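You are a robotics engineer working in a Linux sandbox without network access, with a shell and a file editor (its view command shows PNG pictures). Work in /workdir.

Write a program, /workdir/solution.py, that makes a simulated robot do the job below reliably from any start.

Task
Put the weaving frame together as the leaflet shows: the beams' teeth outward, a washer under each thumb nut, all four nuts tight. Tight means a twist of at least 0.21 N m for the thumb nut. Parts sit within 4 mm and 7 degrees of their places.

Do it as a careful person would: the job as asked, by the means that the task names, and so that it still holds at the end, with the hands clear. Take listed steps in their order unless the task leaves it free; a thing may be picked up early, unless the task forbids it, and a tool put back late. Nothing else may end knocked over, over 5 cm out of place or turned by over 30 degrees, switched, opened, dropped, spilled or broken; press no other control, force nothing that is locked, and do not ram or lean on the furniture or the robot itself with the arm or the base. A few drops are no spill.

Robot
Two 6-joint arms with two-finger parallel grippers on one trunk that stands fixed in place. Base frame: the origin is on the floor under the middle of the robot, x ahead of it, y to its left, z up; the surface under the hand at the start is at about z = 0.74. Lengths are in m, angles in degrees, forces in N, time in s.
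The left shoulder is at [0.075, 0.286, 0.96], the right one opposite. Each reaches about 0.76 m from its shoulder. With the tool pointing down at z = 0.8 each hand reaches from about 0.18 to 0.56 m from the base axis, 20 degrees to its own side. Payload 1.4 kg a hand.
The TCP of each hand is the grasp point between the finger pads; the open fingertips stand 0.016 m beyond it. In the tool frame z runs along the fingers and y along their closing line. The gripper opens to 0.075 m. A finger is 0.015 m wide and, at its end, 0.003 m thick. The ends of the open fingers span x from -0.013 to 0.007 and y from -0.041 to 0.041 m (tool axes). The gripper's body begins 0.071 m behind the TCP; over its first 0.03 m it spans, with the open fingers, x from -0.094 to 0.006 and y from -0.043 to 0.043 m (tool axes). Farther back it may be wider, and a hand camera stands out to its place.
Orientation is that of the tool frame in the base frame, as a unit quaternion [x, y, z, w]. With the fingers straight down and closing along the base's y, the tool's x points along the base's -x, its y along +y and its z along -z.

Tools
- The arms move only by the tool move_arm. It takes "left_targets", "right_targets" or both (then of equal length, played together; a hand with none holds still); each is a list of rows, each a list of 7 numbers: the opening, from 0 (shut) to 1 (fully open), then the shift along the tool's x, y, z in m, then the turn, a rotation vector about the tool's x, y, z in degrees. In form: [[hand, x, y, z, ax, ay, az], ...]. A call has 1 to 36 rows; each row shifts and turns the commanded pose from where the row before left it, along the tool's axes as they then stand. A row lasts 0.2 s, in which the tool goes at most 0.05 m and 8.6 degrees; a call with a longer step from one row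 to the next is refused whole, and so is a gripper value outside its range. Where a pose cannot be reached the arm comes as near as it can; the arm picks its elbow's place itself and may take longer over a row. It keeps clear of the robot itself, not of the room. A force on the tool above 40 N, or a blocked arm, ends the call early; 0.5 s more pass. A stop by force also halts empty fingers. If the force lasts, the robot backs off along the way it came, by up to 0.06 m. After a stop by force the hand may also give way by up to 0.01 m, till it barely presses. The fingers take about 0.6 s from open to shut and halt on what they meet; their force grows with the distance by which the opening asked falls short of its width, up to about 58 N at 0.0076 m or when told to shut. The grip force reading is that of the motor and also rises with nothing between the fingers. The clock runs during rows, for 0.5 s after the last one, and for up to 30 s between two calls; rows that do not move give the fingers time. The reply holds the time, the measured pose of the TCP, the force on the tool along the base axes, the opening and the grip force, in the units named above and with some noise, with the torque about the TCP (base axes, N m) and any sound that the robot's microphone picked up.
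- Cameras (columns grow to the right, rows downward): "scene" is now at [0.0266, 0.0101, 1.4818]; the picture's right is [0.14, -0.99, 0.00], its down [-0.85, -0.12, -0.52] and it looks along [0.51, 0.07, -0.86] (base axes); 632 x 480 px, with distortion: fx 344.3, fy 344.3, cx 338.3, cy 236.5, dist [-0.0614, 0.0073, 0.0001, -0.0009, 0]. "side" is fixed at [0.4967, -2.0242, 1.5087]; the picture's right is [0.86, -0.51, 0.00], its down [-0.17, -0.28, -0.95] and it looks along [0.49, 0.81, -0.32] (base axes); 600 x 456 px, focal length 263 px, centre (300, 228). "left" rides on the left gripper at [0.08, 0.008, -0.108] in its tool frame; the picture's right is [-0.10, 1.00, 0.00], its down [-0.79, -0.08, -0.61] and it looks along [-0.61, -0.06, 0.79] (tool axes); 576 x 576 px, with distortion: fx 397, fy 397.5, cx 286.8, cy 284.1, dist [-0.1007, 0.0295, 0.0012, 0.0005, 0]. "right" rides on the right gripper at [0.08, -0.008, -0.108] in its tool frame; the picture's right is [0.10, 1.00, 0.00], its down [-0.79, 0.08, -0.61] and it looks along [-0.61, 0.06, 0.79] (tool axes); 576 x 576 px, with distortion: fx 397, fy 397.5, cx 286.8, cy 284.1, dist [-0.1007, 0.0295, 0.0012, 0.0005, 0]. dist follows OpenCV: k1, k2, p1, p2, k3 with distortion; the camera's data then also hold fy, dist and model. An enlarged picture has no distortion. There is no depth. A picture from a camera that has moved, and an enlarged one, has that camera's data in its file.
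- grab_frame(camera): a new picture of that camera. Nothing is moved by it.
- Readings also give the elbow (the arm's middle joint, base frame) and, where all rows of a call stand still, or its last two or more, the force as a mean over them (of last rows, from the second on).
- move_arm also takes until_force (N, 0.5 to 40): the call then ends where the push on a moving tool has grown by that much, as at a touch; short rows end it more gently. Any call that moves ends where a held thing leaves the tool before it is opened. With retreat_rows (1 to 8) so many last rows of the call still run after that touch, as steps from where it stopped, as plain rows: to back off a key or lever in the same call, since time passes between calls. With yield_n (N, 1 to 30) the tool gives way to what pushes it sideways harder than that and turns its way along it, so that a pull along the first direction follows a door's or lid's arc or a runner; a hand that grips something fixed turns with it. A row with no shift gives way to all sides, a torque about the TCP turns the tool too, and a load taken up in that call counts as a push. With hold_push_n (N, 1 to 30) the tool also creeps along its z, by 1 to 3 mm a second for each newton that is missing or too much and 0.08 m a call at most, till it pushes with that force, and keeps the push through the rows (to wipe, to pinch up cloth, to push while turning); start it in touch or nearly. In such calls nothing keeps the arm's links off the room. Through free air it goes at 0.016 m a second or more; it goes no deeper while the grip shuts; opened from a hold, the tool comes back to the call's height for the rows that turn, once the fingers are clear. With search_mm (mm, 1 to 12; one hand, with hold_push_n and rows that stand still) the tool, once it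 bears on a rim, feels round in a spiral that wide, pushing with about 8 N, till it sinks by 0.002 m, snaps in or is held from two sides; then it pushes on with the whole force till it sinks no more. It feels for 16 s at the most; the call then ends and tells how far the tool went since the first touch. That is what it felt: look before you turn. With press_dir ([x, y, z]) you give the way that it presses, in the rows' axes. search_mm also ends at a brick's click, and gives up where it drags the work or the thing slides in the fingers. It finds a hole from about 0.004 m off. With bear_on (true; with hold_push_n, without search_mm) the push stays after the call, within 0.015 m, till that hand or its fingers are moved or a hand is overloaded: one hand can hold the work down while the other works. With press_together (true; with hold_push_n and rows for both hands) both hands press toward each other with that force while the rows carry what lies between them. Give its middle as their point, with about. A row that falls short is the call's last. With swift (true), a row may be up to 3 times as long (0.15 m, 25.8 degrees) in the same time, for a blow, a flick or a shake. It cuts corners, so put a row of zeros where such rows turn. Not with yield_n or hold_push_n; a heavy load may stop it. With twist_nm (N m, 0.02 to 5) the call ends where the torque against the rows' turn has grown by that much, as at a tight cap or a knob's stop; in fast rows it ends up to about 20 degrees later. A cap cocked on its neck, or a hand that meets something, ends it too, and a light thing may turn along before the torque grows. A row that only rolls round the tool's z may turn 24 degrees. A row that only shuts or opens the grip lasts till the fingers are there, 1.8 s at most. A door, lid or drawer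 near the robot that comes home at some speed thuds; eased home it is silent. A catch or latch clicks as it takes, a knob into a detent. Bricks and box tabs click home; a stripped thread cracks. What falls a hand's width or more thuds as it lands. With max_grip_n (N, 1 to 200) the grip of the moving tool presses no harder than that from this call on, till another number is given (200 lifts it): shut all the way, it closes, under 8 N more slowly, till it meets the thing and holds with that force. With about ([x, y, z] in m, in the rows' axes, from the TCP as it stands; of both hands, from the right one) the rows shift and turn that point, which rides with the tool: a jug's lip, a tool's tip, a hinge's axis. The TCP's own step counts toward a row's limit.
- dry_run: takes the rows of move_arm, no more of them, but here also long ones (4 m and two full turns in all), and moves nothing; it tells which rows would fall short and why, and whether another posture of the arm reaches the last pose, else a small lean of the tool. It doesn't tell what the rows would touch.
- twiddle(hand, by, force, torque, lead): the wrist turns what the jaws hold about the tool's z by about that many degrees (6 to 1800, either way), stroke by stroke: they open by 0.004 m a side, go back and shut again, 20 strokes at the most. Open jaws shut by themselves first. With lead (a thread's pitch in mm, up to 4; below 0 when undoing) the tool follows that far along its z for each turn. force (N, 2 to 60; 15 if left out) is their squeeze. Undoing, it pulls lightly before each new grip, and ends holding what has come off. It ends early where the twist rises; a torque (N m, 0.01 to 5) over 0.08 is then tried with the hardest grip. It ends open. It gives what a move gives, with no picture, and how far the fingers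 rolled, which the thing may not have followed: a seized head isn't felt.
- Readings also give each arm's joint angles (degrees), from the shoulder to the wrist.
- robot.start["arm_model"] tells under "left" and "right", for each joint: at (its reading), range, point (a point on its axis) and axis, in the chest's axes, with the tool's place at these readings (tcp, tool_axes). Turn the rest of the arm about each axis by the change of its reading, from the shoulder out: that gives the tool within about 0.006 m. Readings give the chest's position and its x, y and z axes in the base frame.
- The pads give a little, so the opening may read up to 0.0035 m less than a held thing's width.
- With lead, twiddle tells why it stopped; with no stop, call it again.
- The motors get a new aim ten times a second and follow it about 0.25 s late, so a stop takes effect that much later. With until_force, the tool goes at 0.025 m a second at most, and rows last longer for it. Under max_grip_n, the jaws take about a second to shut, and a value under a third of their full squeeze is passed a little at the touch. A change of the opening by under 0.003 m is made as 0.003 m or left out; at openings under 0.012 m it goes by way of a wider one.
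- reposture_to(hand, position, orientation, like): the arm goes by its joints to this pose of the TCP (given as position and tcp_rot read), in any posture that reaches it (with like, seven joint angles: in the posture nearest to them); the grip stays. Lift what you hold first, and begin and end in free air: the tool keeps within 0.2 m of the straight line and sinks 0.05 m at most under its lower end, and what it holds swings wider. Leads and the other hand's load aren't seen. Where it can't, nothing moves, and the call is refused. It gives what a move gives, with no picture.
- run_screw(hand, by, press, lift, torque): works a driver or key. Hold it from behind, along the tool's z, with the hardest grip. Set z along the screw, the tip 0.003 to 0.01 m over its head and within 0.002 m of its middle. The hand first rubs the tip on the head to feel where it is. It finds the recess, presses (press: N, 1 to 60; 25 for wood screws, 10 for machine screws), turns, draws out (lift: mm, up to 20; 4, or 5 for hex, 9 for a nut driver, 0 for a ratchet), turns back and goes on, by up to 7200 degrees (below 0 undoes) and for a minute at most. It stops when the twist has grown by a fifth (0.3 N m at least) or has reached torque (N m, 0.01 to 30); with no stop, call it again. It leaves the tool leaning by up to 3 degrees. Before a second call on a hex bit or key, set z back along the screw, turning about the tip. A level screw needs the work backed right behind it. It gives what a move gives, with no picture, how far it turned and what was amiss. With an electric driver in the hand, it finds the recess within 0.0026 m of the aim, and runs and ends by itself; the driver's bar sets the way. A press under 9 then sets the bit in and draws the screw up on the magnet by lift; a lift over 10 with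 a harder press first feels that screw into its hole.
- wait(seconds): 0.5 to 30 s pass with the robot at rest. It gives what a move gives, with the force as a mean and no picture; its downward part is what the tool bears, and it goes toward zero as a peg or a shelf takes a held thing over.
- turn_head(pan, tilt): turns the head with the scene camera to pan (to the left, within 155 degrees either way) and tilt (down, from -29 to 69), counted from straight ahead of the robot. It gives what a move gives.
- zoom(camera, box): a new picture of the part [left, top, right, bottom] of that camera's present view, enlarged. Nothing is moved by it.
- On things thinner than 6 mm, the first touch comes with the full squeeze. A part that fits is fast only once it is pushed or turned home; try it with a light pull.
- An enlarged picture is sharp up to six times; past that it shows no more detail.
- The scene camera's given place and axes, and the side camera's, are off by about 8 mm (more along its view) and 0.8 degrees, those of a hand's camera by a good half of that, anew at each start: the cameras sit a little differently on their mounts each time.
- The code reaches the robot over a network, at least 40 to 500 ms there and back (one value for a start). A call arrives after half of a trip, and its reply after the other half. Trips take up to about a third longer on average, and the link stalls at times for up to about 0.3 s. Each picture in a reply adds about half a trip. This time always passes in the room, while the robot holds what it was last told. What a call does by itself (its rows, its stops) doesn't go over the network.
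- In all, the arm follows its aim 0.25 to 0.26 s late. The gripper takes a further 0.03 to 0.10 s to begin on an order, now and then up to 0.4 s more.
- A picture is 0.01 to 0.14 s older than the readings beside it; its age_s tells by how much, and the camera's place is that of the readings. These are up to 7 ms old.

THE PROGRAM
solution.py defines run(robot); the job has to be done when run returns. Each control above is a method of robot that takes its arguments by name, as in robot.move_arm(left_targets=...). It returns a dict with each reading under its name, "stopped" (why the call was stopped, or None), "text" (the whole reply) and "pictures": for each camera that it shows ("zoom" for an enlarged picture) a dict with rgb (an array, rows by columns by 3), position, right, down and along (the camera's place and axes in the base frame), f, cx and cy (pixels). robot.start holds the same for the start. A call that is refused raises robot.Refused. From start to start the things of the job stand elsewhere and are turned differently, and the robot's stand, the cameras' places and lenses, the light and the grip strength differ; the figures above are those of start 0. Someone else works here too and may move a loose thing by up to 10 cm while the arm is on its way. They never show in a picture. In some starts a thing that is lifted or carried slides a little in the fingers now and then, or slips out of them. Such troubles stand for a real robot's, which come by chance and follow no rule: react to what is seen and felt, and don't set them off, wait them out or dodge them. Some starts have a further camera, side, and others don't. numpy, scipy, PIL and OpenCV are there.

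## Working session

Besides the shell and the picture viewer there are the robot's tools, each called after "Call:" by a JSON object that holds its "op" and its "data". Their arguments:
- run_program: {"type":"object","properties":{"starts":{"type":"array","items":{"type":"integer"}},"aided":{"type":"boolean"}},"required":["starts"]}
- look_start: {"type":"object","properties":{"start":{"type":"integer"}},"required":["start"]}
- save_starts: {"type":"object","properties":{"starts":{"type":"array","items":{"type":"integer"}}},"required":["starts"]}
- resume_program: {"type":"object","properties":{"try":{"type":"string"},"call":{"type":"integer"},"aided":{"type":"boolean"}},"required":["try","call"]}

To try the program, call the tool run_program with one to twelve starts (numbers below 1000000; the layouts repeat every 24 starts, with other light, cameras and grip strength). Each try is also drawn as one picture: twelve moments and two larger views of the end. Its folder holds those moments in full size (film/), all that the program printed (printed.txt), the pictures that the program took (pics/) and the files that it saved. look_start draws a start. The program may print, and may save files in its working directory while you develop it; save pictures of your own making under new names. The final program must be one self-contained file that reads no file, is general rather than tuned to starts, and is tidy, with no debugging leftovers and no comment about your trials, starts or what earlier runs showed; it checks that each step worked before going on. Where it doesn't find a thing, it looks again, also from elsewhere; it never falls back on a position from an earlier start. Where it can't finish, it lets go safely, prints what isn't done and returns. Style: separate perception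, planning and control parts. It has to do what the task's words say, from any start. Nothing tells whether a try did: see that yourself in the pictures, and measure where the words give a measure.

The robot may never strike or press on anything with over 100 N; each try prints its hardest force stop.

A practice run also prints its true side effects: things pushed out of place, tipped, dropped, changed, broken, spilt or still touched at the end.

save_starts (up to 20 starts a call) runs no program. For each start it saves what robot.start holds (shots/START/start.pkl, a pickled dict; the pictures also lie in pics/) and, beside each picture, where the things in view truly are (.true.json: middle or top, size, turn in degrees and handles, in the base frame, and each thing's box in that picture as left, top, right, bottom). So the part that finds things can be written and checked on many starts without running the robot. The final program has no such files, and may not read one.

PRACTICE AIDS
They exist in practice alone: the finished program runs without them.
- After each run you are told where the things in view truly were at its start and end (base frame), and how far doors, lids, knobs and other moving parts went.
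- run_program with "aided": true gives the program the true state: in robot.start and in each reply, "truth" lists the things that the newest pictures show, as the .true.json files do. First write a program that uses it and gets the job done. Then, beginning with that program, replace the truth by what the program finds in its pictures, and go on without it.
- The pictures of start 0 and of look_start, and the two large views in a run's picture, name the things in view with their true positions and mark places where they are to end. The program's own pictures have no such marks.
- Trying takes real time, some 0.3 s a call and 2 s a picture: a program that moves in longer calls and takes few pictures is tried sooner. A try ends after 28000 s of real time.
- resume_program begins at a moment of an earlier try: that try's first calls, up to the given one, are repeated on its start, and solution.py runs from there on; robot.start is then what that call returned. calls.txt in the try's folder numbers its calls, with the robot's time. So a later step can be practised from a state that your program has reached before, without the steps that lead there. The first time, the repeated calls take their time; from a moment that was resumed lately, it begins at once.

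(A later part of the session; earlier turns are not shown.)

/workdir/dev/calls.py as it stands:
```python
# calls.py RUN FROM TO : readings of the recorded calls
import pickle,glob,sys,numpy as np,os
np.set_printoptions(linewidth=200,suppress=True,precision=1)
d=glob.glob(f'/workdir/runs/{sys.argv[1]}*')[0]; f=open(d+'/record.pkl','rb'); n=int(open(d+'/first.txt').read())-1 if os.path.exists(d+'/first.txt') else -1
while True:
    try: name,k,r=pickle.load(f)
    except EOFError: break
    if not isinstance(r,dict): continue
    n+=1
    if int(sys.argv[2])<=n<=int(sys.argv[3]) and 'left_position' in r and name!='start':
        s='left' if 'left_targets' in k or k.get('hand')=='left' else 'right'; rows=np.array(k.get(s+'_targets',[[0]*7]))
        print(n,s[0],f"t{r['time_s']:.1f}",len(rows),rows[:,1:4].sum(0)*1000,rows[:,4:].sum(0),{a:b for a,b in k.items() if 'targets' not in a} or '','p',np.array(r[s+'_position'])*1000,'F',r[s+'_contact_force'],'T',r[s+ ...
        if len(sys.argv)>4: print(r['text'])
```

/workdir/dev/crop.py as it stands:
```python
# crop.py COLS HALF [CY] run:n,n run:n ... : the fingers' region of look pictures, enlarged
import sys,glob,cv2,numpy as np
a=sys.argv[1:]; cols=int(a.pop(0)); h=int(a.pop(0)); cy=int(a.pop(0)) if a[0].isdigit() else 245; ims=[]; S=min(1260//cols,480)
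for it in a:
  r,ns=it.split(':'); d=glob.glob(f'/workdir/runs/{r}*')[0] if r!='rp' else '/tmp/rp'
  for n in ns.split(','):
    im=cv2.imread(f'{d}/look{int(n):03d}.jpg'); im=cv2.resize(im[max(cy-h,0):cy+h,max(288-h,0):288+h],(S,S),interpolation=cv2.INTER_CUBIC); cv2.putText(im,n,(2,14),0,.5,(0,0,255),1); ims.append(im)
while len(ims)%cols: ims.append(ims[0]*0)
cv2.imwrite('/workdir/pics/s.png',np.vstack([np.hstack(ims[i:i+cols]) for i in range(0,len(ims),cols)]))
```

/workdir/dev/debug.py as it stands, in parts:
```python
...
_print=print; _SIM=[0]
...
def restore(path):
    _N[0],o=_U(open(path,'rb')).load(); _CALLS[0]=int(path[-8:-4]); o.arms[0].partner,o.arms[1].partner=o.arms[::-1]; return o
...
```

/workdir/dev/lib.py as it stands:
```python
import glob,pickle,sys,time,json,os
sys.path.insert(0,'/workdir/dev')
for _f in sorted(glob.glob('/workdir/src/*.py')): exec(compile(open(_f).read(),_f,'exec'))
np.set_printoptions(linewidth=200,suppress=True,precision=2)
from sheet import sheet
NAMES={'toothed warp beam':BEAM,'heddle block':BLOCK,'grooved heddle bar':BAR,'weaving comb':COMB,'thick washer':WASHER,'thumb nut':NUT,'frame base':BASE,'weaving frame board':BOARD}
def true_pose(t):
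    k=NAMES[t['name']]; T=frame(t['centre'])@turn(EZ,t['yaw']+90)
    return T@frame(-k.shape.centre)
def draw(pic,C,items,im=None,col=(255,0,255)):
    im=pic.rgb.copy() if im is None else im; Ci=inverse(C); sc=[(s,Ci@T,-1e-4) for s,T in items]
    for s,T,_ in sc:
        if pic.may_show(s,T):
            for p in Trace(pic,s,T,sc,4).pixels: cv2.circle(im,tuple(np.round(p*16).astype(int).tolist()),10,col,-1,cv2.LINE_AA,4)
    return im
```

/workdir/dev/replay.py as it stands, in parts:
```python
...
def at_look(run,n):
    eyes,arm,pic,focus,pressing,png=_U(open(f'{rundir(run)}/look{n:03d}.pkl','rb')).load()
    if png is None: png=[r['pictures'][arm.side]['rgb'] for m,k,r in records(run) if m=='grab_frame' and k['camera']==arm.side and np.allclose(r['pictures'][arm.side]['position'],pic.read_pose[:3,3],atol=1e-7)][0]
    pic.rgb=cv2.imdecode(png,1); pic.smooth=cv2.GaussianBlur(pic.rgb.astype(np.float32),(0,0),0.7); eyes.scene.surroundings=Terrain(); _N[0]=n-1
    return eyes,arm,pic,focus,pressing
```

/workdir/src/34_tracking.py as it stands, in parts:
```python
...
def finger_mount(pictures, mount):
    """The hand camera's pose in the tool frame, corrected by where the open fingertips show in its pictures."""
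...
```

View /workdir/pics/s.png

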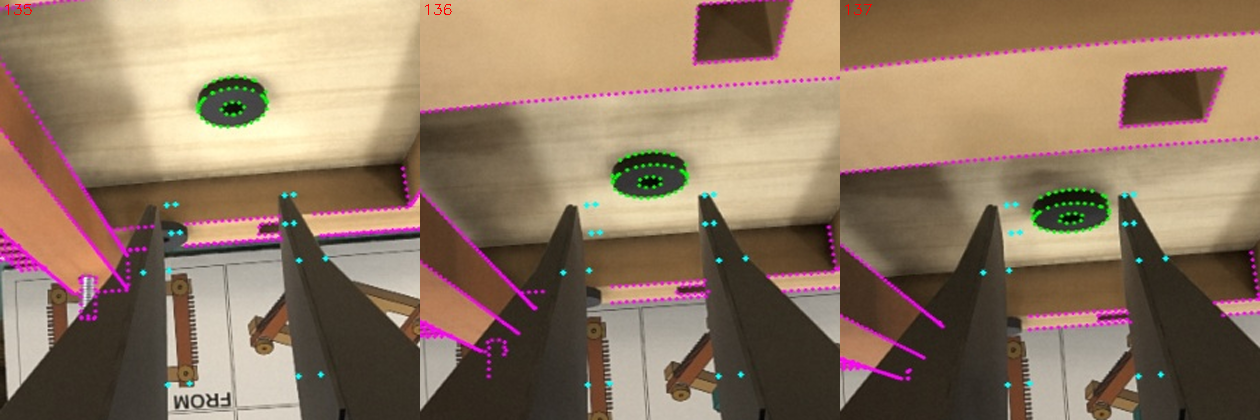

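```bash
cd /workdir; python3 dev/calls.py 033_start51 432 435 | cut -c1-170;  python3 dev/calls.py 033_start51 462 464 | cut -c1-170; python3 dev/calls.py 033_start51 482 484 | cut -c1-170; grep -n -E " l(1[01][0-9]|12[0-9]) " runs/033_start51/log.txt | cut -c1-70 | head -30;  cat > /tmp/a.py <<'E'
exec(open('/workdir/dev/replay.py').read())
for sn in ('0034','0281','0373','0421','0473'):
    h=restore(f'/workdir/runs/033_start51/snap{sn}.pkl'); _print(sn,h.arms[0].mount[:3,3]*1000,h.arms[1].mount[:3,3]*1000)
E
python3 /tmp/a.py; python3 dev/crop.py 4 150 033_start51:25,78,107,125
```

```text
432 l t916.1 3 [2.  0.5 3.8] [-0.1 -0.  -0.1]  p [513.4  73.8 765.5] F [0.1, -0.6, 0.5] T [0.01, 0.03, 0.01] o 0.0321 0.1 
434 l t919.0 2 [0. 0. 0.] [0. 0. 0.] {'max_grip_n': 45} p [512.9  74.6 763.5] F [-0.6, 0.1, 0.7] T [0.02, 0.0, -0.01] o 0.0 13.8 
435 l t921.2 6 [-23.1   6.2 -36.2] [0.1 0.1 0. ]  p [512.7  75.5 805.8] F [0.1, -0.6, -0.6] T [-0.01, -0.04, 0.0] o 0.0 13.4 
463 l t970.1 2 [0. 0. 0.] [0. 0. 0.] {'max_grip_n': 45} p [517.3  70.2 769.3] F [-1.0, 0.5, 0.1] T [-0.02, 0.01, -0.02] o 0.0 33.3 
464 l t972.2 6 [-27.1   5.6 -37.5] [ 0.1 -0.1 -0.2]  p [517.8  71.5 813.5] F [0.5, -0.2, -1.5] T [-0.03, -0.05, 0.02] o 0.0 33.2 
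483 l t1010.7 2 [0. 0. 0.] [0. 0. 0.] {'max_grip_n': 45} p [512.6  78.6 762.1] F [-0.5, 0.8, 0.9] T [0.03, -0.01, 0.02] o 0.0 13.6 
484 l t1012.9 6 [-23.9   4.7 -37.2] [-0.3 -0.2  0. ]  p [512.8  79.3 804.2] F [0.5, -0.8, -0.9] T [0.0, -0.01, 0.0] o 0.0 13.1 
124:[334] l100 0.22/945 b0.3/707 t 0.0/0.0 m None d 0.0/0.0 P [ 7.3 -4
125:[336] l101 0.32/921 b0.4/681 t 6.1/0.1 m 0.88 d 0.0/0.1 P [ 1.  -0
126:[338] l102 0.07/938 b0.1/700 t 0.0/0.0 m None d 0.0/0.0 P [-7.   4
127:[340] l103 0.25/970 b0.2/729 t 0.0/0.0 m None d 0.0/0.0 P [-3.9  1
140:[377] l111 0.59/994 b0.7/232 t 2.4/0.3 m 1.27 d 0.1/0.2
141:[379] l112 0.55/979 b0.7/200 t 1.2/0.1 m 1.24 d 0.2/0.0
142:[382] l113 0.56/937 b0.7/181 t 1.4/0.1 m 1.21 d 0.2/0.2
143:[385] l114 0.57/958 b0.6/207 t 0.7/0.1 m 1.24 d 0.2/0.3
147:[410] l115 0.60/689 b0.8/353 t 19.6/7.5 
148:[410] l116 0.55/1077 b0.8/713 t 9.6/0.5 
149:[410] l117 0.58/617 b0.9/164 t 3.9/0.3 
150:[410] l118 0.67/691 b0.9/207 t 4.1/0.2 
151:[410] l119 0.61/700 b0.9/493 t 2.8/0.2 
158:[425] l125 0.29/1058 b0.4/927 t 14.2/0.9 m 0.16 d 0.0/0.0
161:[427] l126 0.58/1026 b0.9/919 t 5.1/0.2 m 1.09 d 4.0/0.1
162:[430] l127 0.55/1007 b0.8/913 t 0.9/0.2 m 1.25 d 0.2/0.0
163:[433] l128 0.53/940 b0.7/882 t 0.5/0.1 m 1.26 d 0.0/0.2
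167:[447] l129 0.56/1057 b0.8/897 t 3.4/0.1 m 1.17 d 1.5/0.0
0034 [  82.5    5.1 -112.6] [  79.5   -9.4 -105.1]
0281 [  82.5    5.1 -112.6] [  79.5   -9.4 -105.1]
0373 [  82.5    5.1 -112.6] [  79.5   -9.4 -105.1]
0421 [  90.1    2.  -123.9] [  79.5   -9.4 -105.2]
0473 [  90.1    2.  -123.9] [  79.5   -9.4 -105.2]
```

View /workdir/pics/s.png

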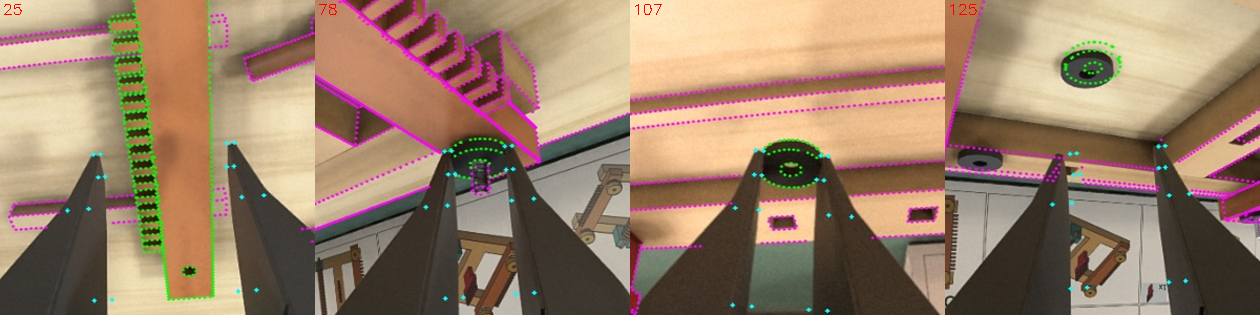

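```bash
cd /workdir; cat > /tmp/a.py <<'E'
exec(open('/workdir/dev/replay.py').read())
ims=[]
for ns,sn in((range(1,6),'0034'),(range(115,120),'0373')):
    pics=[at_look('033_start51',n)[2] for n in ns]; h=restore(f'/workdir/runs/033_start51/snap{sn}.pkl')
    m=finger_mount(pics,h.arms[0].mount); _print(m[:3,3]*1000)
    grey=np.sort([p.smooth.max(2) for p in pics],axis=0)[-2]
    ims.append(np.repeat(grey[130:330,100:480,None],3,2).astype(np.uint8))
    ims.append(pics[0].rgb[130:330,100:480])
cv2.imwrite('/workdir/pics/s.png',cv2.resize(np.vstack([np.hstack(ims[:2]),np.hstack(ims[2:])])[...,::-1],None,fx=1.6,fy=1.6,interpolation=cv2.INTER_CUBIC))
E
python3 /tmp/a.py; python3 dev/calls.py 033_start51 399 410 | cut -c1-170
```

```text
[  82.4    5.1 -112.5]
[  90.1    2.  -123.9]
401 l t819.8 22 [-220.9 -329.3   99.3] [ 1.2 -8.3 55.7]  p [447.7 320.1 886.2] F [-3.2, -0.3, -0.8] T [-0.01, 0.0, 0.0] o 0.075 0.1 
403 l t824.8 16 [-33.3 -86.3  22. ] [ -2.9 -25.5  35.8]  p [460.5 227.8 865.2] F [1.8, -1.0, 0.2] T [-0.02, -0.01, 0.01] o 0.075 0.0 
405 l t830.4 19 [-38.5 136.7   8.5] [ -7.4   9.7 -73. ]  p [500.5 371.8 873. ] F [-1.0, -0.8, -0.3] T [0.04, 0.0, -0.01] o 0.075 0.1 
407 l t837.1 25 [ 70.  -70.   10.3] [ 5.2 24.7 89.7]  p [427.9 288.4 853.9] F [0.1, 0.7, 0.3] T [0.0, 0.0, 0.0] o 0.075 0.1 
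409 l t842.7 19 [-61.4  21.2   4. ] [-15.9 -36.4 -48.8]  p [490.5 279.9 860.9] F [0.8, 0.1, -0.6] T [0.01, 0.02, 0.01] o 0.075 0.1 
```

View /workdir/pics/s.png

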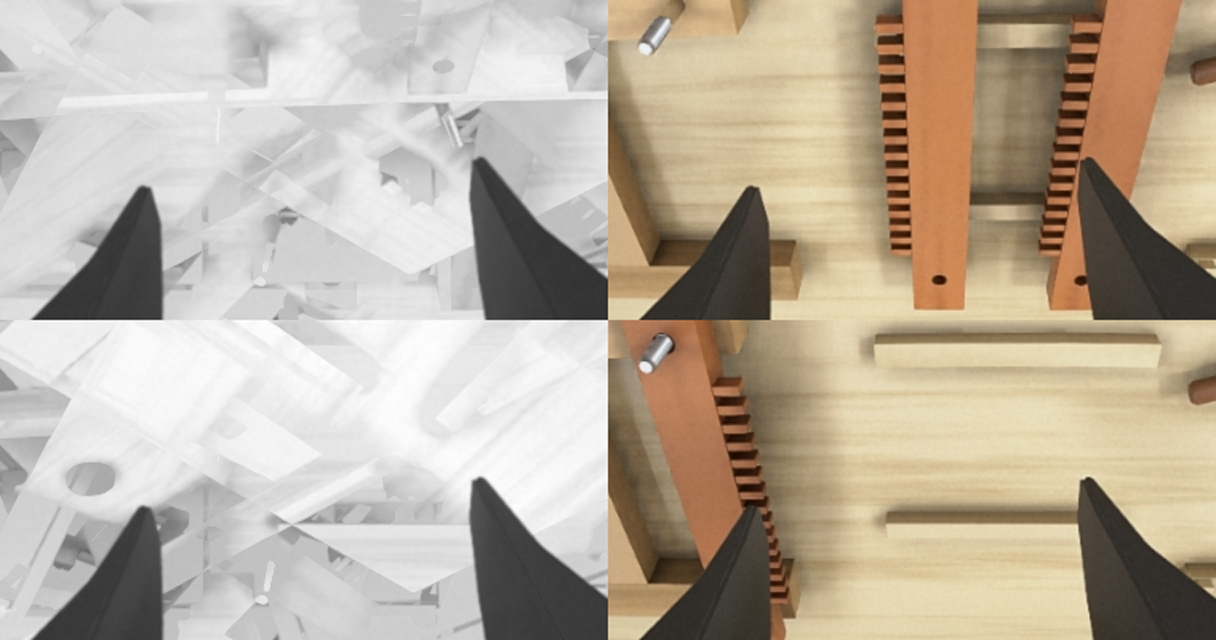

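```bash
cd /workdir && ls && wc -l src/*.py && cat src/40_kinematics.py
```

```text
dev
pics
runs
shots
solution.py
src
start0
    11 src/00_head.py
   192 src/10_geometry.py
   226 src/20_kit.py
   137 src/25_world.py
   315 src/30_vision.py
   234 src/32_finding.py
   263 src/34_tracking.py
   140 src/40_kinematics.py
   349 src/50_planning.py
    94 src/60_control.py
   255 src/65_handling.py
   134 src/67_screwing.py
    89 src/70_job.py
  2439 total
# ======================================================================================
# The arms' kinematics
# ======================================================================================
class Linkage:
    """Closed-form kinematics of one arm: a swivel, three pitch joints, a wrist yaw and a roll."""

    def __init__(self, model, chest):
        point = np.array(model["point"], float) + chest
        self.swivel = np.r_[point[0, :2], point[1, 2]]
        self.offset = np.linalg.norm(point[1] - self.swivel)
        upper, fore = point[3] - point[1], point[4] - point[3]
        self.upper, self.fore = np.linalg.norm(upper), np.linalg.norm(fore)
        self.straight = model["at"][3] - angle_between(upper, fore)
        axes = np.array(model["tool_axes"], float).T
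        wrist = point[6] + axes[:, 2] * (axes[:, 2] @ (point[5] - point[6]))
        self.link = np.linalg.norm(wrist - point[4])
        self.wrist = axes.T @ (wrist - chest - model["tcp"])
        self.limits = np.array(model["range"], float)[[0, 1, 3, 4, 5, 6]]
        self.limits[0], self.limits[4] = (-140, 140), self.limits[4] - 90

    def solve(self, poses):
        """For tool poses (n, 4, 4): joint angles in degrees, and each joint's point and axis."""
        R = poses[:, :3, :3]
        wrist = poses[:, :3, 3] + R @ self.wrist
        out = wrist - self.swivel
        azimuth = np.arctan2(out[:, 1], out[:, 0])
        radial = np.c_[np.cos(azimuth), np.sin(azimuth), 0 * azimuth]
        across = np.cross(EZ, radial)
        z = R[:, :, 2]
        pitch = np.arctan2((z * radial).sum(1), -z[:, 2])
        yaw = np.arcsin(np.clip((z * across).sum(1), -1, 1))
        forward = np.hypot(out[:, 0], out[:, 1]) - self.offset - self.link * np.sin(pitch)
        rise = out[:, 2] + self.link * np.cos(pitch)
        cosine = (forward ** 2 + rise ** 2 - self.upper ** 2 - self.fore ** 2) / (2 * self.upper * self.fore)
        bend = np.arccos(np.clip(cosine, -1, 1))
        lean = np.arctan2(forward, rise) - np.arctan2(self.fore * np.sin(bend), self.upper + self.fore * np.cos(bend))
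        yaw_axis = radial * np.cos(pitch)[:, None] + EZ * np.sin(pitch)[:, None]
        roll = np.arctan2((R[:, :, 1] * yaw_axis).sum(1), -(R[:, :, 0] * yaw_axis).sum(1))
        angles = np.degrees(np.c_[azimuth, lean, bend, math.pi - pitch - lean - bend, yaw, roll])
        angles[:, 2:4] += self.straight, -self.straight
        shoulder = self.swivel + radial * self.offset
        elbow = shoulder + self.upper * (radial * np.sin(lean)[:, None] + EZ * np.cos(lean)[:, None])
        knuckle = shoulder + radial * forward[:, None] + EZ * rise[:, None]
        points = np.stack([self.swivel + 0 * shoulder, shoulder, elbow, knuckle, wrist, wrist], 1)
        axes = np.stack([EZ + 0 * across, across, across, across, yaw_axis, z], 1)
        return angles, points, axes

    def angles(self, pose):
        return self.solve(pose[None])[0][0]

    def pose(self, angles):
        """The tool pose at six joint angles."""
        azimuth, lean, bend, wrist, yaw, roll = np.radians(angles + np.array([0, 0, -1, 1, 0, 0]) * self.straight)
        radial = np.array([math.cos(azimuth), math.sin(azimuth), 0])
        across = np.cross(EZ, radial)
        upper, fore, link = (radial * math.sin(a) + EZ * math.cos(a) for a in np.cumsum([lean, bend, wrist]))
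        centre = self.swivel + radial * self.offset + upper * self.upper + fore * self.fore + link * self.link
        z = link * math.cos(yaw) + across * math.sin(yaw)
        x = np.cross(across, link)
        R = np.c_[x, np.cross(z, x), z] @ rot(EZ * roll)
        return frame(centre - R @ self.wrist, R)

    def margin(self, poses):
        """How many degrees the joints keep from their limits, and the elbow from being nearly straight."""
        angles = self.solve(np.asarray(poses).reshape(-1, 4, 4))[0]
        free = np.minimum(angles - self.limits[:, 0], self.limits[:, 1] - angles).min(1)
        return np.minimum(free, (angles[:, 2] - self.straight - 16) / 2)


class Calibration:
    """Learns from the hand camera's fixes how the true tool pose differs from the one that is read.

    The unknowns, in a Kalman filter: joint offsets, sag under gravity, play in the gears, the shoulder's
    and the tool's mounting, and a small local remainder that fades as the hand moves on.
    """
    PLAY = 0.12   # degrees
    MASS_CENTRE = np.array([-0.04, 0, -0.11])
    LOCAL = np.r_[[1.0 * MM] * 3, np.radians([0.2] * 3)]
    JITTER = np.r_[[0.15 * MM] * 3, np.radians([0.04] * 3)]

    def __init__(self, linkage):
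        self.linkage = linkage
        self.values = np.r_[np.zeros(6), np.radians([0, 1.2, 2.5, 7, 10, 1.5, self.PLAY]), np.zeros(23)]
        self.spread = np.diag(np.r_[np.radians([2.5] * 6), np.radians([0, 1, 2, 5, 7, 2]),
                                    np.radians([0.04] + [0.06] * 5), [8 * MM] * 3, np.radians([0.5, 0.5, 1]),
                                    [1.5 * MM] * 3, np.radians([0.5] * 3), self.LOCAL] ** 2)
        self.reading, self.slack = None, np.zeros(6)

    def slack_after(self, slack, start, end):
        """Where the gears stand within their play (-1 to 1) after a move between two readings."""
        return np.clip(slack + (self.linkage.angles(end) - self.linkage.angles(start)) / self.PLAY, -1, 1)

    def basis(self, reading, slack):
        """How each unknown shifts and turns the tool."""
        _, points, axes = (a[0] for a in self.linkage.solve(reading[None]))
        tcp, R = reading[:3, 3], reading[:3, :3]
        joints = np.c_[np.cross(axes, tcp - points), axes].T
        load = (np.cross(apply(reading, self.MASS_CENTRE) - points, -EZ) * axes).sum(1)
        shoulder = np.eye(6)
        shoulder[:3, 3:] = -skew(tcp - points[0])
        return np.c_[joints, joints * load, joints * -slack, shoulder, np.kron(np.eye(2), R), np.eye(6)]

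    def follow(self, reading):
        """Takes note of a new reading."""
        if self.reading is not None:
            distance, angle = gap(self.reading, reading)
            if distance < 0.25 * MM and angle < 0.06:
                return
            self.slack = self.slack_after(self.slack, self.reading, reading)
            kept = np.r_[np.ones(30), np.full(6, math.exp(-distance / 0.25 - angle / 50))]
            self.values *= kept
            self.spread *= np.outer(kept, kept)
            self.spread[30:, 30:] += np.diag((1 - kept[30:] ** 2) * self.LOCAL ** 2 + self.JITTER ** 2)
        self.reading = reading

    def estimate(self):
        """The true tool pose now, and its covariance."""
        F = self.basis(self.reading, self.slack)
        return nudged(self.reading, F @ self.values), F @ self.spread @ F.T

    def learn(self, pose, spread):
        """Takes in the tool pose and covariance that a picture has made of the estimate."""
        F = self.basis(self.reading, self.slack)
        before = F @ self.spread @ F.T
        gain = self.spread @ F.T @ np.linalg.inv(before)
        self.values += gain @ (step_between(self.reading, pose) - F @ self.values)
        self.spread -= gain @ (before - spread) @ gain.T

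    def readings_for(self, poses):
        """What has to be read, one after the other, for the tool to be at these true poses."""
        readings, last, slack = [], self.reading, self.slack
        for pose in poses:
            reading = pose
            for _ in range(6):
                now = self.slack_after(slack, last, reading)
                error = self.basis(reading, now) @ self.values
                reading = nudged(pose, -error)
            readings.append(reading)
            last, slack = reading, now
        return readings
```

```bash
cd /workdir && cat src/50_planning.py
```

```text
# ======================================================================================
# Planning: grasps, stopovers for regrasping, and paths
# ======================================================================================
SPARE = 5 * MM   # between each open finger and a part


@functools.lru_cache(maxsize=None)
def hand_points(opening_mm):
    """Points all over the hand, in the tool frame: those of the fingers' ends, and the rest."""
    def cover(solid, spacing):
        axes = [np.linspace(a, b, int((b - a) / spacing) + 2) for a, b in zip(solid.corners.min(0), solid.corners.max(0))]
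        grid = np.stack(np.meshgrid(*axes), -1).reshape(-1, 3)
        return grid[np.abs(solid.distance(grid) + spacing / 2) <= spacing / 2 + 1e-6]

    solids = gripper_shape(opening_mm).solids
    ends = [(a + (b - a) * share) for solid in solids[:2] for tip, neck in [solid.corners.reshape(2, 4, 3)]
            for side in (0, 1) for across in np.linspace(0, 1, 5) for share in (0, 0.08, 0.17, 0.28, 0.42, 0.6, 0.8)
            for a, b in [[face[side] + (face[side + 2] - face[side]) * across for face in (tip, neck)]]]
    camera = [(82 + x, y, -113 + z) for x in (-15, 0, 15) for y in (-22, 0, 22) for z in (-15, 0, 15)]
    camera += [(x, 0, -108) for x in range(10, 70, 10)]
    rest = [cover(solid, 0.009) for solid in solids[2:4]] + [cover(solid, 0.018) for solid in solids[4:]]
    return np.array(ends), np.concatenate(rest + [s.corners for s in solids[2:]] + [np.array(camera) * MM])


def placed(poses, points):
    """Points (m, 3) of a frame, for each of its poses (n, 4, 4)."""
    return points @ poses[:, :3, :3].transpose(0, 2, 1) + poses[:, None, :3, 3]


def way_out(tool):
    """The direction in which a hand leaves a grasp: upward, between its fingers."""
    return unit(EZ - tool[:3, 1] * tool[2, 1])


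class Move:
    """One carry: an arm takes a part with a grasp, to one of its places or else to a stopover."""

    def __init__(self, cost, arm, part, grasp, spin, place=None, stopover=None):
        self.cost, self.arm, self.part, self.place, self.stopover = cost, arm, part, place, stopover
        self.grasp, self.width = part.kind.spins[spin] @ part.kind.grasps[grasp], part.kind.widths[grasp]


class Slide:
    """One straight slide of a part over the top, with the fingertips hooked behind it; `hook` is in its frame."""
    OPENING = 12 * MM

    def __init__(self, arm, part, hook, shift):
        self.arm, self.part, self.hook, self.shift = arm, part, hook, shift


def cost_of(move):
    return np.inf if move is None else move.cost


class Planner:
    """Plans for one part, among everything else on the bench."""
    REGRASP = 6.0   # the cost of a stopover

    def __init__(self, scene, arms, part, ignoring=(), adding=()):
        self.scene, self.arms, self.part, self.kind = scene, arms, part, part.kind
        self.others = [other for other in scene.loose() if other is not part and other not in ignoring]
        self.terrain = scene.terrain([part, *ignoring]).with_bodies(adding)
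        self.tight, self.roomy, self.wide = (self.terrain.grown(m * MM) for m in (1.5, 4.5, 7.5))

    def costs(self, arm, tools, widths):
        """What each tool pose costs an arm: infinite if it is out of reach or the hand would hit something."""
        widths = np.broadcast_to(widths, len(tools))
        lean = np.degrees(np.arccos(np.clip(-tools[:, 2, 2], -1, 1)))
        slant = np.degrees(np.arcsin(np.minimum(np.abs(tools[:, 2, 1]), 1)))
        costs = np.where((lean < 57) & (slant < 36), (lean / 28) ** 2 + (slant / 16) ** 2, np.inf)
        live = np.flatnonzero(np.isfinite(costs))
        above = tools[live]
        above[:, 2, 3] += 0.06
        margin = np.minimum(arm.linkage.margin(tools[live]), arm.linkage.margin(above) + 2)
        costs[live] += np.where(margin > 5, np.maximum(16 - margin, 0) / 5, np.inf)
        for miss in arm.misses:
            alike = np.einsum("nij,ij->n", tools[:, :3, :3], miss[:3, :3]) > 2.98
            costs += 2.0 * (alike & (np.linalg.norm(tools[:, :3, 3] - miss[:3, 3], axis=1) < 0.06))
        for width in np.unique(widths):
            live = np.flatnonzero(np.isfinite(costs) & (widths == width))
            ends, rest = hand_points(round((width + 2 * SPARE) / MM))
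            ends = placed(tools[live], np.r_[ends, hand_points(round(width / MM))[0]])
            fits = self.tight.clearance(ends) > 0.3 * MM
            costs[live] += np.where(fits, 1.5 * (self.roomy.clearance(ends) < 0.3 * MM), np.inf)
            live = live[fits]
            room = self.wide.clearance(placed(tools[live], rest))
            sight = placed(tools[live], np.linspace((0.015, 0, -0.008), arm.mount[:3, 3], 24))
            costs[live] += np.where(room > 3 * MM, np.maximum(1 - room / 0.012, 0), np.inf)
            costs[live] += 2.0 * (self.terrain.clearance(sight) < 0)
        return costs

    def options(self, poses):
        """For the part at each pose: the cost of each grasp for each arm (pose, arm, grasp), and its best spin."""
        kind = self.kind
        tools = np.array(poses)[:, None, None] @ kind.spins[:, None] @ kind.grasps
        widths = np.broadcast_to(kind.widths, tools.shape[:3]).ravel()
        costs = np.stack([self.costs(arm, tools.reshape(-1, 4, 4), widths).reshape(tools.shape[:3])
                          for arm in self.arms], 1)
        return costs.min(2) + kind.costs, costs.argmin(2)

    def covered(self):
        """Whether something lies over the part."""
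        inner = self.terrain.grown(-Terrain.CELL)
        return any((inner.heights[tuple(cells.T)] > top + 2 * MM).sum() > 3
                   for cells, _, top in Terrain.columns(self.kind.shape, self.part.pose)
                   if len(cells) and top.max() > self.part.middle[2])

    def stopovers(self, near, count=9):
        """Poses in which the part can lie free on the board, near a point, and a cost for each."""
        flat = (np.abs(self.terrain.heights - BOARD_TOP) < 0.3 * MM).astype(np.uint8)
        free = cv2.distanceTransform((self.terrain.heights < BOARD_TOP + MM).astype(np.uint8), cv2.DIST_L2, 3) * Terrain.CELL
        inland = cv2.distanceTransform(flat, cv2.DIST_L2, 3) * Terrain.CELL
        cells = np.argwhere((inland > 0.02) & (free > 0.026))[::23]
        spots = cells * Terrain.CELL + Terrain.CORNER
        penalty = 2 * np.maximum(1 - np.minimum(free, inland + 0.015)[tuple(cells.T)] / 0.05, 0)
        penalty += 3 * np.linalg.norm(spots - near, axis=1)
        chosen = []
        for i in np.argsort(penalty):
            if len(chosen) < count and all(np.linalg.norm(spots[i] - spots[j]) > 0.05 for j in chosen):
                chosen.append(i)
        poses, costs = [], []
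        for rest in self.kind.rests[:3]:
            for yaw in self.kind.headings(rest, 30):
                pose = self.scene.board.pose @ turn(EZ, yaw) @ rest
                pose = shifted(pose, np.r_[(0.4, 0) - apply(pose, self.kind.shape.centre)[:2], 0])
                under = Terrain.underside(self.kind.shape, pose)[::3]
                for i in chosen:
                    shift = np.r_[spots[i] - (0.4, 0), 0]
                    on_board = self.terrain.height(under + shift) > BOARD_TOP - MM
                    if self.wide.height(under + shift).max() < BOARD_TOP + MM and on_board.mean() > 0.9:
                        poses.append(shifted(pose, shift))
                        costs.append(penalty[i] + 1.0 * (rest is not self.kind.rests[0]))
        return poses, np.array(costs)

    def place_free(self, place):
        """Whether no loose part lies in the way of a place."""
        goal = self.scene.place_pose(self.kind, place)
        return Terrain().with_bodies(self.others).clearance(Terrain.underside(self.kind.shape, goal)) > 0

    def to_place(self, places):
        """The first move of the cheapest way to one of these places, or None."""
        places = [place for place in places if self.place_free(place)]
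        if not places or self.covered():
            return None
        (start,), (spins,) = self.options([self.part.pose])
        goals = self.options([shifted(self.scene.place_pose(self.kind, place), EZ * self.kind.drop / 2) for place in places])[0]

        def move(totals, **where):
            index, arm, grasp = np.unravel_index(totals.argmin(), totals.shape)
            where = {name: choices[index] for name, choices in where.items()}
            return Move(totals.min(), self.arms[arm], self.part, grasp, spins[arm, grasp], **where)

        best = move(start + goals, place=places)
        if best.cost > self.REGRASP + 1 and np.isfinite(start).any():
            poses, extra = self.stopovers((self.scene.base.middle[0] - 0.08, 0.0))
            if poses:
                stops = self.options(poses)[0].astype(np.float32)
                onward = (stops + goals.min(0)).min((1, 2)) + extra + self.REGRASP
                second = (stops + onward[:, None, None]).min(0)
                onward = np.minimum(onward, (stops + second).min((1, 2)) + extra + self.REGRASP)
                best = min(best, move(start + stops + onward[:, None, None], stopover=poses), key=lambda m: m.cost)
        return best if np.isfinite(best.cost) else None

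    def aside(self, spots):
        """The cheapest move that takes the part away from some spots and from the frame, or None."""
        poses, extra = self.stopovers(self.part.middle[:2] - (0.12, 0), 16)
        if self.covered() or not poses:
            return None
        middles = placed(np.array(poses), self.kind.shape.centre[None])[:, 0]
        distances = np.linalg.norm(middles[:, None] - np.r_[spots, [self.part.middle]], axis=2).min(1)
        outside = (np.abs(apply(inverse(self.scene.base.pose), middles)[:, :2]) - (0.088, 0.13)).max(1)
        extra = extra + np.where(distances > 0.05, 0.3 / distances, np.inf) + 50 * np.maximum(0.07 - outside, 0)
        (start,), (spins,) = self.options([self.part.pose])
        totals = start + self.options(poses)[0] + extra[:, None, None]
        index, arm, grasp = np.unravel_index(totals.argmin(), totals.shape)
        move = Move(totals.min(), self.arms[arm], self.part, grasp, spins[arm, grasp], stopover=poses[index])
        return move if np.isfinite(move.cost) else None

    def sliding(self):
        """The first leg of a slide toward where the part can be taken, or None.

        A part swivels before the fingertips, so it may pass where it seems a little too wide.
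        """
        part, cell = self.part, 0.01
        shifts = level_grid(np.eye(4), 20 * cell, 20 * cell, cell)
        swept = Terrain.underside(self.kind.shape, part.pose)[::5] + shifts[:, :, None]
        drops = self.terrain.grown(-6 * MM).clearance(swept)
        effort = 0.25 + 1.0 * (self.terrain.clearance(swept) < -2 * MM) + 0.3 * (self.wide.clearance(swept) < -2 * MM)
        effort[(drops < -3 * MM) | (shifts[..., 0] + part.middle[0] < self.scene.board.pose[0, 3] - 0.13)] = np.inf
        taking, tried = np.full(effort.shape, np.inf), np.isfinite(effort) & (np.indices(effort.shape) % 2 == 0).all(0)
        ends = [shifted(part.pose, shift - EZ * max(drop, 0)) for shift, drop in zip(shifts[tried], drops[tried])]
        taking[tried] = 2 * self.options(ends)[0].min((1, 2)) if ends else np.inf
        left = taking
        for _ in range(50):
            left = np.minimum(taking, minimum_filter(left, 3) + effort)
        legs = []
        for end in np.argwhere(np.isfinite(left)):
            length = np.linalg.norm(end - 20)
            if 1.5 < length < 13:
                passed = np.round(np.linspace((20, 20), end, 2 * int(length))[2:]).astype(int)
                legs.append((left[tuple(end)] + 0.7 * length * effort[tuple(passed.T)].mean(), shifts[tuple(end)]))
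        best = (np.inf, None)
        for total, shift in sorted(legs, key=lambda leg: leg[0])[:0 if self.covered() else 120:3]:
            if total < best[0] - 3:
                tools, widths = self.hooks(unit(shift)), Slide.OPENING - 2 * SPARE
                for arm in self.arms:
                    costs = total + 3 * np.abs(tools[:, :3, 1] @ unit(shift)) + np.max(
                        [self.costs(arm, frame(shift * share) @ tools, widths) for share in (0, 0.33, 0.67, 1)], 0)
                    if costs.min() < best[0]:
                        best = (costs.min(), Slide(arm, part, inverse(part.pose) @ tools[costs.argmin()], shift))
        return best[1]

    def hooks(self, direction):
        """Tool poses with the fingertips just behind the part, for a slide in some direction."""
        part, ends = self.part, hand_points(round(Slide.OPENING / MM))[0]
        tools = np.concatenate([spin @ turn(EX, slant) @ touches(LEANS[2:])
                                for spin in about(EZ, 15) for slant in (-24, -12, 0, 12, 24)])
        height = 0.75 * part.middle[2] + 0.25 * apply(part.pose, self.kind.shape.corners)[:, 2].max()
        tools[:, :3, 3] += np.r_[part.middle[:2], height] - EZ * placed(tools, ends)[..., 2].min(1)[:, None]
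        outline, touching = Terrain().with_bodies([part]).grown(3 * MM), np.arange(len(tools))
        while len(touching := touching[outline.clearance(placed(tools[touching], ends)) < -0.1 * MM]):
            tools[touching, :3, 3] -= direction * 1.5 * MM
        return tools

    def setting_down(self, arm, goals, width):
        """For the part as it sits in a hand: the cheapest of the poses that look like one of the goals, or None."""
        poses = (np.array(goals)[:, None] @ self.kind.spins).reshape(-1, 4, 4)
        tools = poses @ inverse(arm.load.local)
        tools[:, 2, 3] += 1.5 * MM + self.kind.drop
        costs = self.costs(arm, tools, width)
        return poses[costs.argmin()] if np.isfinite(costs.min()) else None


def next_move(scene, arms, kind):
    """The next carry toward filling a kind's places, if need be one that clears the way; None if there is none.

    Far places come first: a hand leans over the near ones to reach them.
    """
    places = scene.vacant(kind)
    places = [place for place in places if kind.places[place][0, 3] > max(kind.places[p][0, 3] for p in places) - MM]

    def cheapest(parts, ignoring=()):
        moves = [Planner(scene, arms, part, ignoring).to_place(places) for part in parts]
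        return min(filter(None, moves), key=cost_of, default=None)

    best = cheapest(scene.loose(kind))
    ideal = cheapest(scene.loose(kind), scene.loose()) if cost_of(best) > Planner.REGRASP else best
    if cost_of(ideal) + Planner.REGRASP >= cost_of(best):
        return best
    spots = np.array([ideal.part.middle] + [scene.place_pose(kind, place)[:3, 3] for place in places])
    distances = {other: other.kind.shape.distance(apply(inverse(other.pose), spots)).min() for other in scene.loose()}
    near = sorted((other for other in distances if other is not ideal.part and distances[other] < 0.16), key=distances.get)
    gains = {other: cost_of(cheapest([ideal.part], [other])) for other in near}
    for other in sorted(near, key=lambda other: round(min(gains[other], 99))):
        move = Planner(scene, arms, other).aside(spots) if best is None or gains[other] + Planner.REGRASP < best.cost else None
        if move:
            return move
    return best


def first_of(moves):
    return next(filter(None, moves), None)


def fetching(scene, arms, parts):
    """A slide that brings one of some parts, which no hand can take where it lies, toward where it can."""
    planners = (Planner(scene, arms, part) for part in parts)
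    return first_of(planner.sliding() for planner in planners if not np.isfinite(planner.options([planner.part.pose])[0]).any())


def making_room(scene, arms):
    """A move for a loose block or nut that lies where the beams and nuts are going to shut it in, or None."""
    coming = [Body(kind, scene.place_pose(kind, place)) for kind in (BEAM, NUT) for place in scene.vacant(kind)]
    spots = np.array([body.middle for body in coming])
    for part in scene.loose(BLOCK) + scene.loose(NUT):
        if np.linalg.norm(spots - part.middle, axis=1).min() < 0.085:
            now = Planner(scene, arms, part)
            before, after = (planner.options([part.pose])[0].min() for planner in (now, Planner(scene, arms, part, (), coming)))
            if after > min(before + 3, 99) and (move := now.aside(spots) or now.sliding()):
                return move
    return None


def room_between(arm, tools, partner_tools):
    """For each of an arm's tool poses, how far it stays from the other arm in all the poses of that one."""
    spheres = np.array([(0, 0, 0, 28), (-18, 0, -30, 38), (-45, 0, -82, 66), (40, 0, -108, 28), (82, 0, -113, 33),
                        (-44, 0, -150, 52)]) * MM

    def centres(arm, tools):
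        joints = arm.linkage.solve(tools)[1]
        forearm = [joints[:, 2] + (joints[:, 3] - joints[:, 2]) * share for share in (0, 0.33, 0.67, 1)]
        return np.concatenate([placed(tools, spheres[:, :3]), np.stack(forearm + [joints[:, 4]], 1)], 1)

    radii = np.r_[spheres[:, 3], [0.055] * 5]
    apart = np.linalg.norm(centres(arm, tools)[:, None, :, None] - centres(arm.partner, partner_tools)[:, None], axis=-1)
    return (apart - radii - radii[:, None]).min((1, 2, 3))


class Turning:
    """How a nut is run down: one arm turns it in strokes, while the other one presses on the base."""
    SPOTS = [(x, y, 36) for x in (-45, 0, 45) for y in (-110, 110)] + [(x, y, 20) for x in (-75, 75) for y in (-65, 0, 70)]

    def __init__(self, scene, arms, nut):
        planner, stud = Planner(scene, arms, nut), scene.place_pose(NUT, nut.place)
        headings = np.array(about(EZ, 15))
        grasps = headings @ NUT.grasps[:len(LEANS), None]
        holds = np.concatenate([at(*spot) @ spin @ touches((0, 15, 30, 42)) for spot in self.SPOTS for spin in headings[::2]])
        levers = np.linalg.norm(holds[:, :2, 3] - NUT.places[nut.place][:2, 3], axis=1)
        self.cost = np.inf
        for arm in arms:
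            tools, presses = stud @ grasps, scene.base.pose @ at(z=3) @ holds
            costs = planner.costs(arm, tools.reshape(-1, 4, 4), NUT.widths[0])
            holding = planner.costs(arm.partner, presses, 0.0) + (0.15 / levers) ** 2
            usable = np.flatnonzero(np.isfinite(holding) & (levers > 0.07))
            strokes = []
            for span, slowness in ((120, 0), (90, 0.5), (60, 1.5), (30, 5)):
                covered = (np.arange(len(headings))[:, None] - np.arange(span // 15 + 1)) % len(headings)
                worst = costs.reshape(tools.shape[:2])[:, covered].max(2) + slowness
                strokes += [(worst[lean, first], span, lean, covered[first]) for lean, first in np.argwhere(np.isfinite(worst))]
            for cost, span, lean, covered in sorted(strokes, key=lambda stroke: stroke[0])[:12 if len(usable) else 0]:
                room = room_between(arm.partner, presses[usable], tools[lean, covered])
                totals = cost + holding[usable] + np.where(room > 0.02, np.maximum(0.07 - room, 0) / 0.015, np.inf)
                if totals.min() < self.cost:
                    self.cost, self.arm, self.span = totals.min(), arm, span
                    self.grasp, self.hold = grasps[lean, covered[0]], holds[usable[totals.argmin()]]


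def path(arm, goal, terrain):
    """True tool poses that lead an arm to a goal, as low as the terrain allows; None if there is no way."""
    linkage, start = arm.linkage, arm.pose
    points = np.concatenate(hand_points(round(arm.grip / MM)))
    if arm.load is not None:
        points = np.r_[points, apply(inverse(start), Terrain.underside(arm.load.kind.shape, arm.load.pose)[::7])]
    first, last = linkage.angles(start), linkage.angles(goal)
    drawn_in = [np.r_[angles[0], 10, 100, 68, 0, angles[5]] for angles in (first, (first + last) / 2, last)]
    for widened, vias in itertools.product(map(terrain.grown, (0.012, 0.006)), ([], drawn_in[1:2], drawn_in[::2])):
        poses = [start]
        for a, b in itertools.pairwise([first, *vias, last]):
            steps = int(np.abs(b - a).max() / 3.5) + 1
            poses += [linkage.pose(a + (b - a) * (i + 1) / steps) for i in range(steps)]
        poses = np.array(poses)
        lift = np.maximum(0.012 - widened.clearance(placed(poses, points)), 0)
        reach = np.arange(len(poses))
        poses[:, 2, 3] += np.array([lift[np.abs(reach - i) <= 3].max() for i in reach])
        room = room_between(arm, poses, arm.partner.pose[None])
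        if (lift.max() < 0.13 and linkage.margin(poses).min() > min(0, linkage.margin(start)[0] - 1)
                and room.min() > min(0.01, room[0] - 0.005)):
            return [poses[0], *poses, poses[-1], goal]
    return None
```

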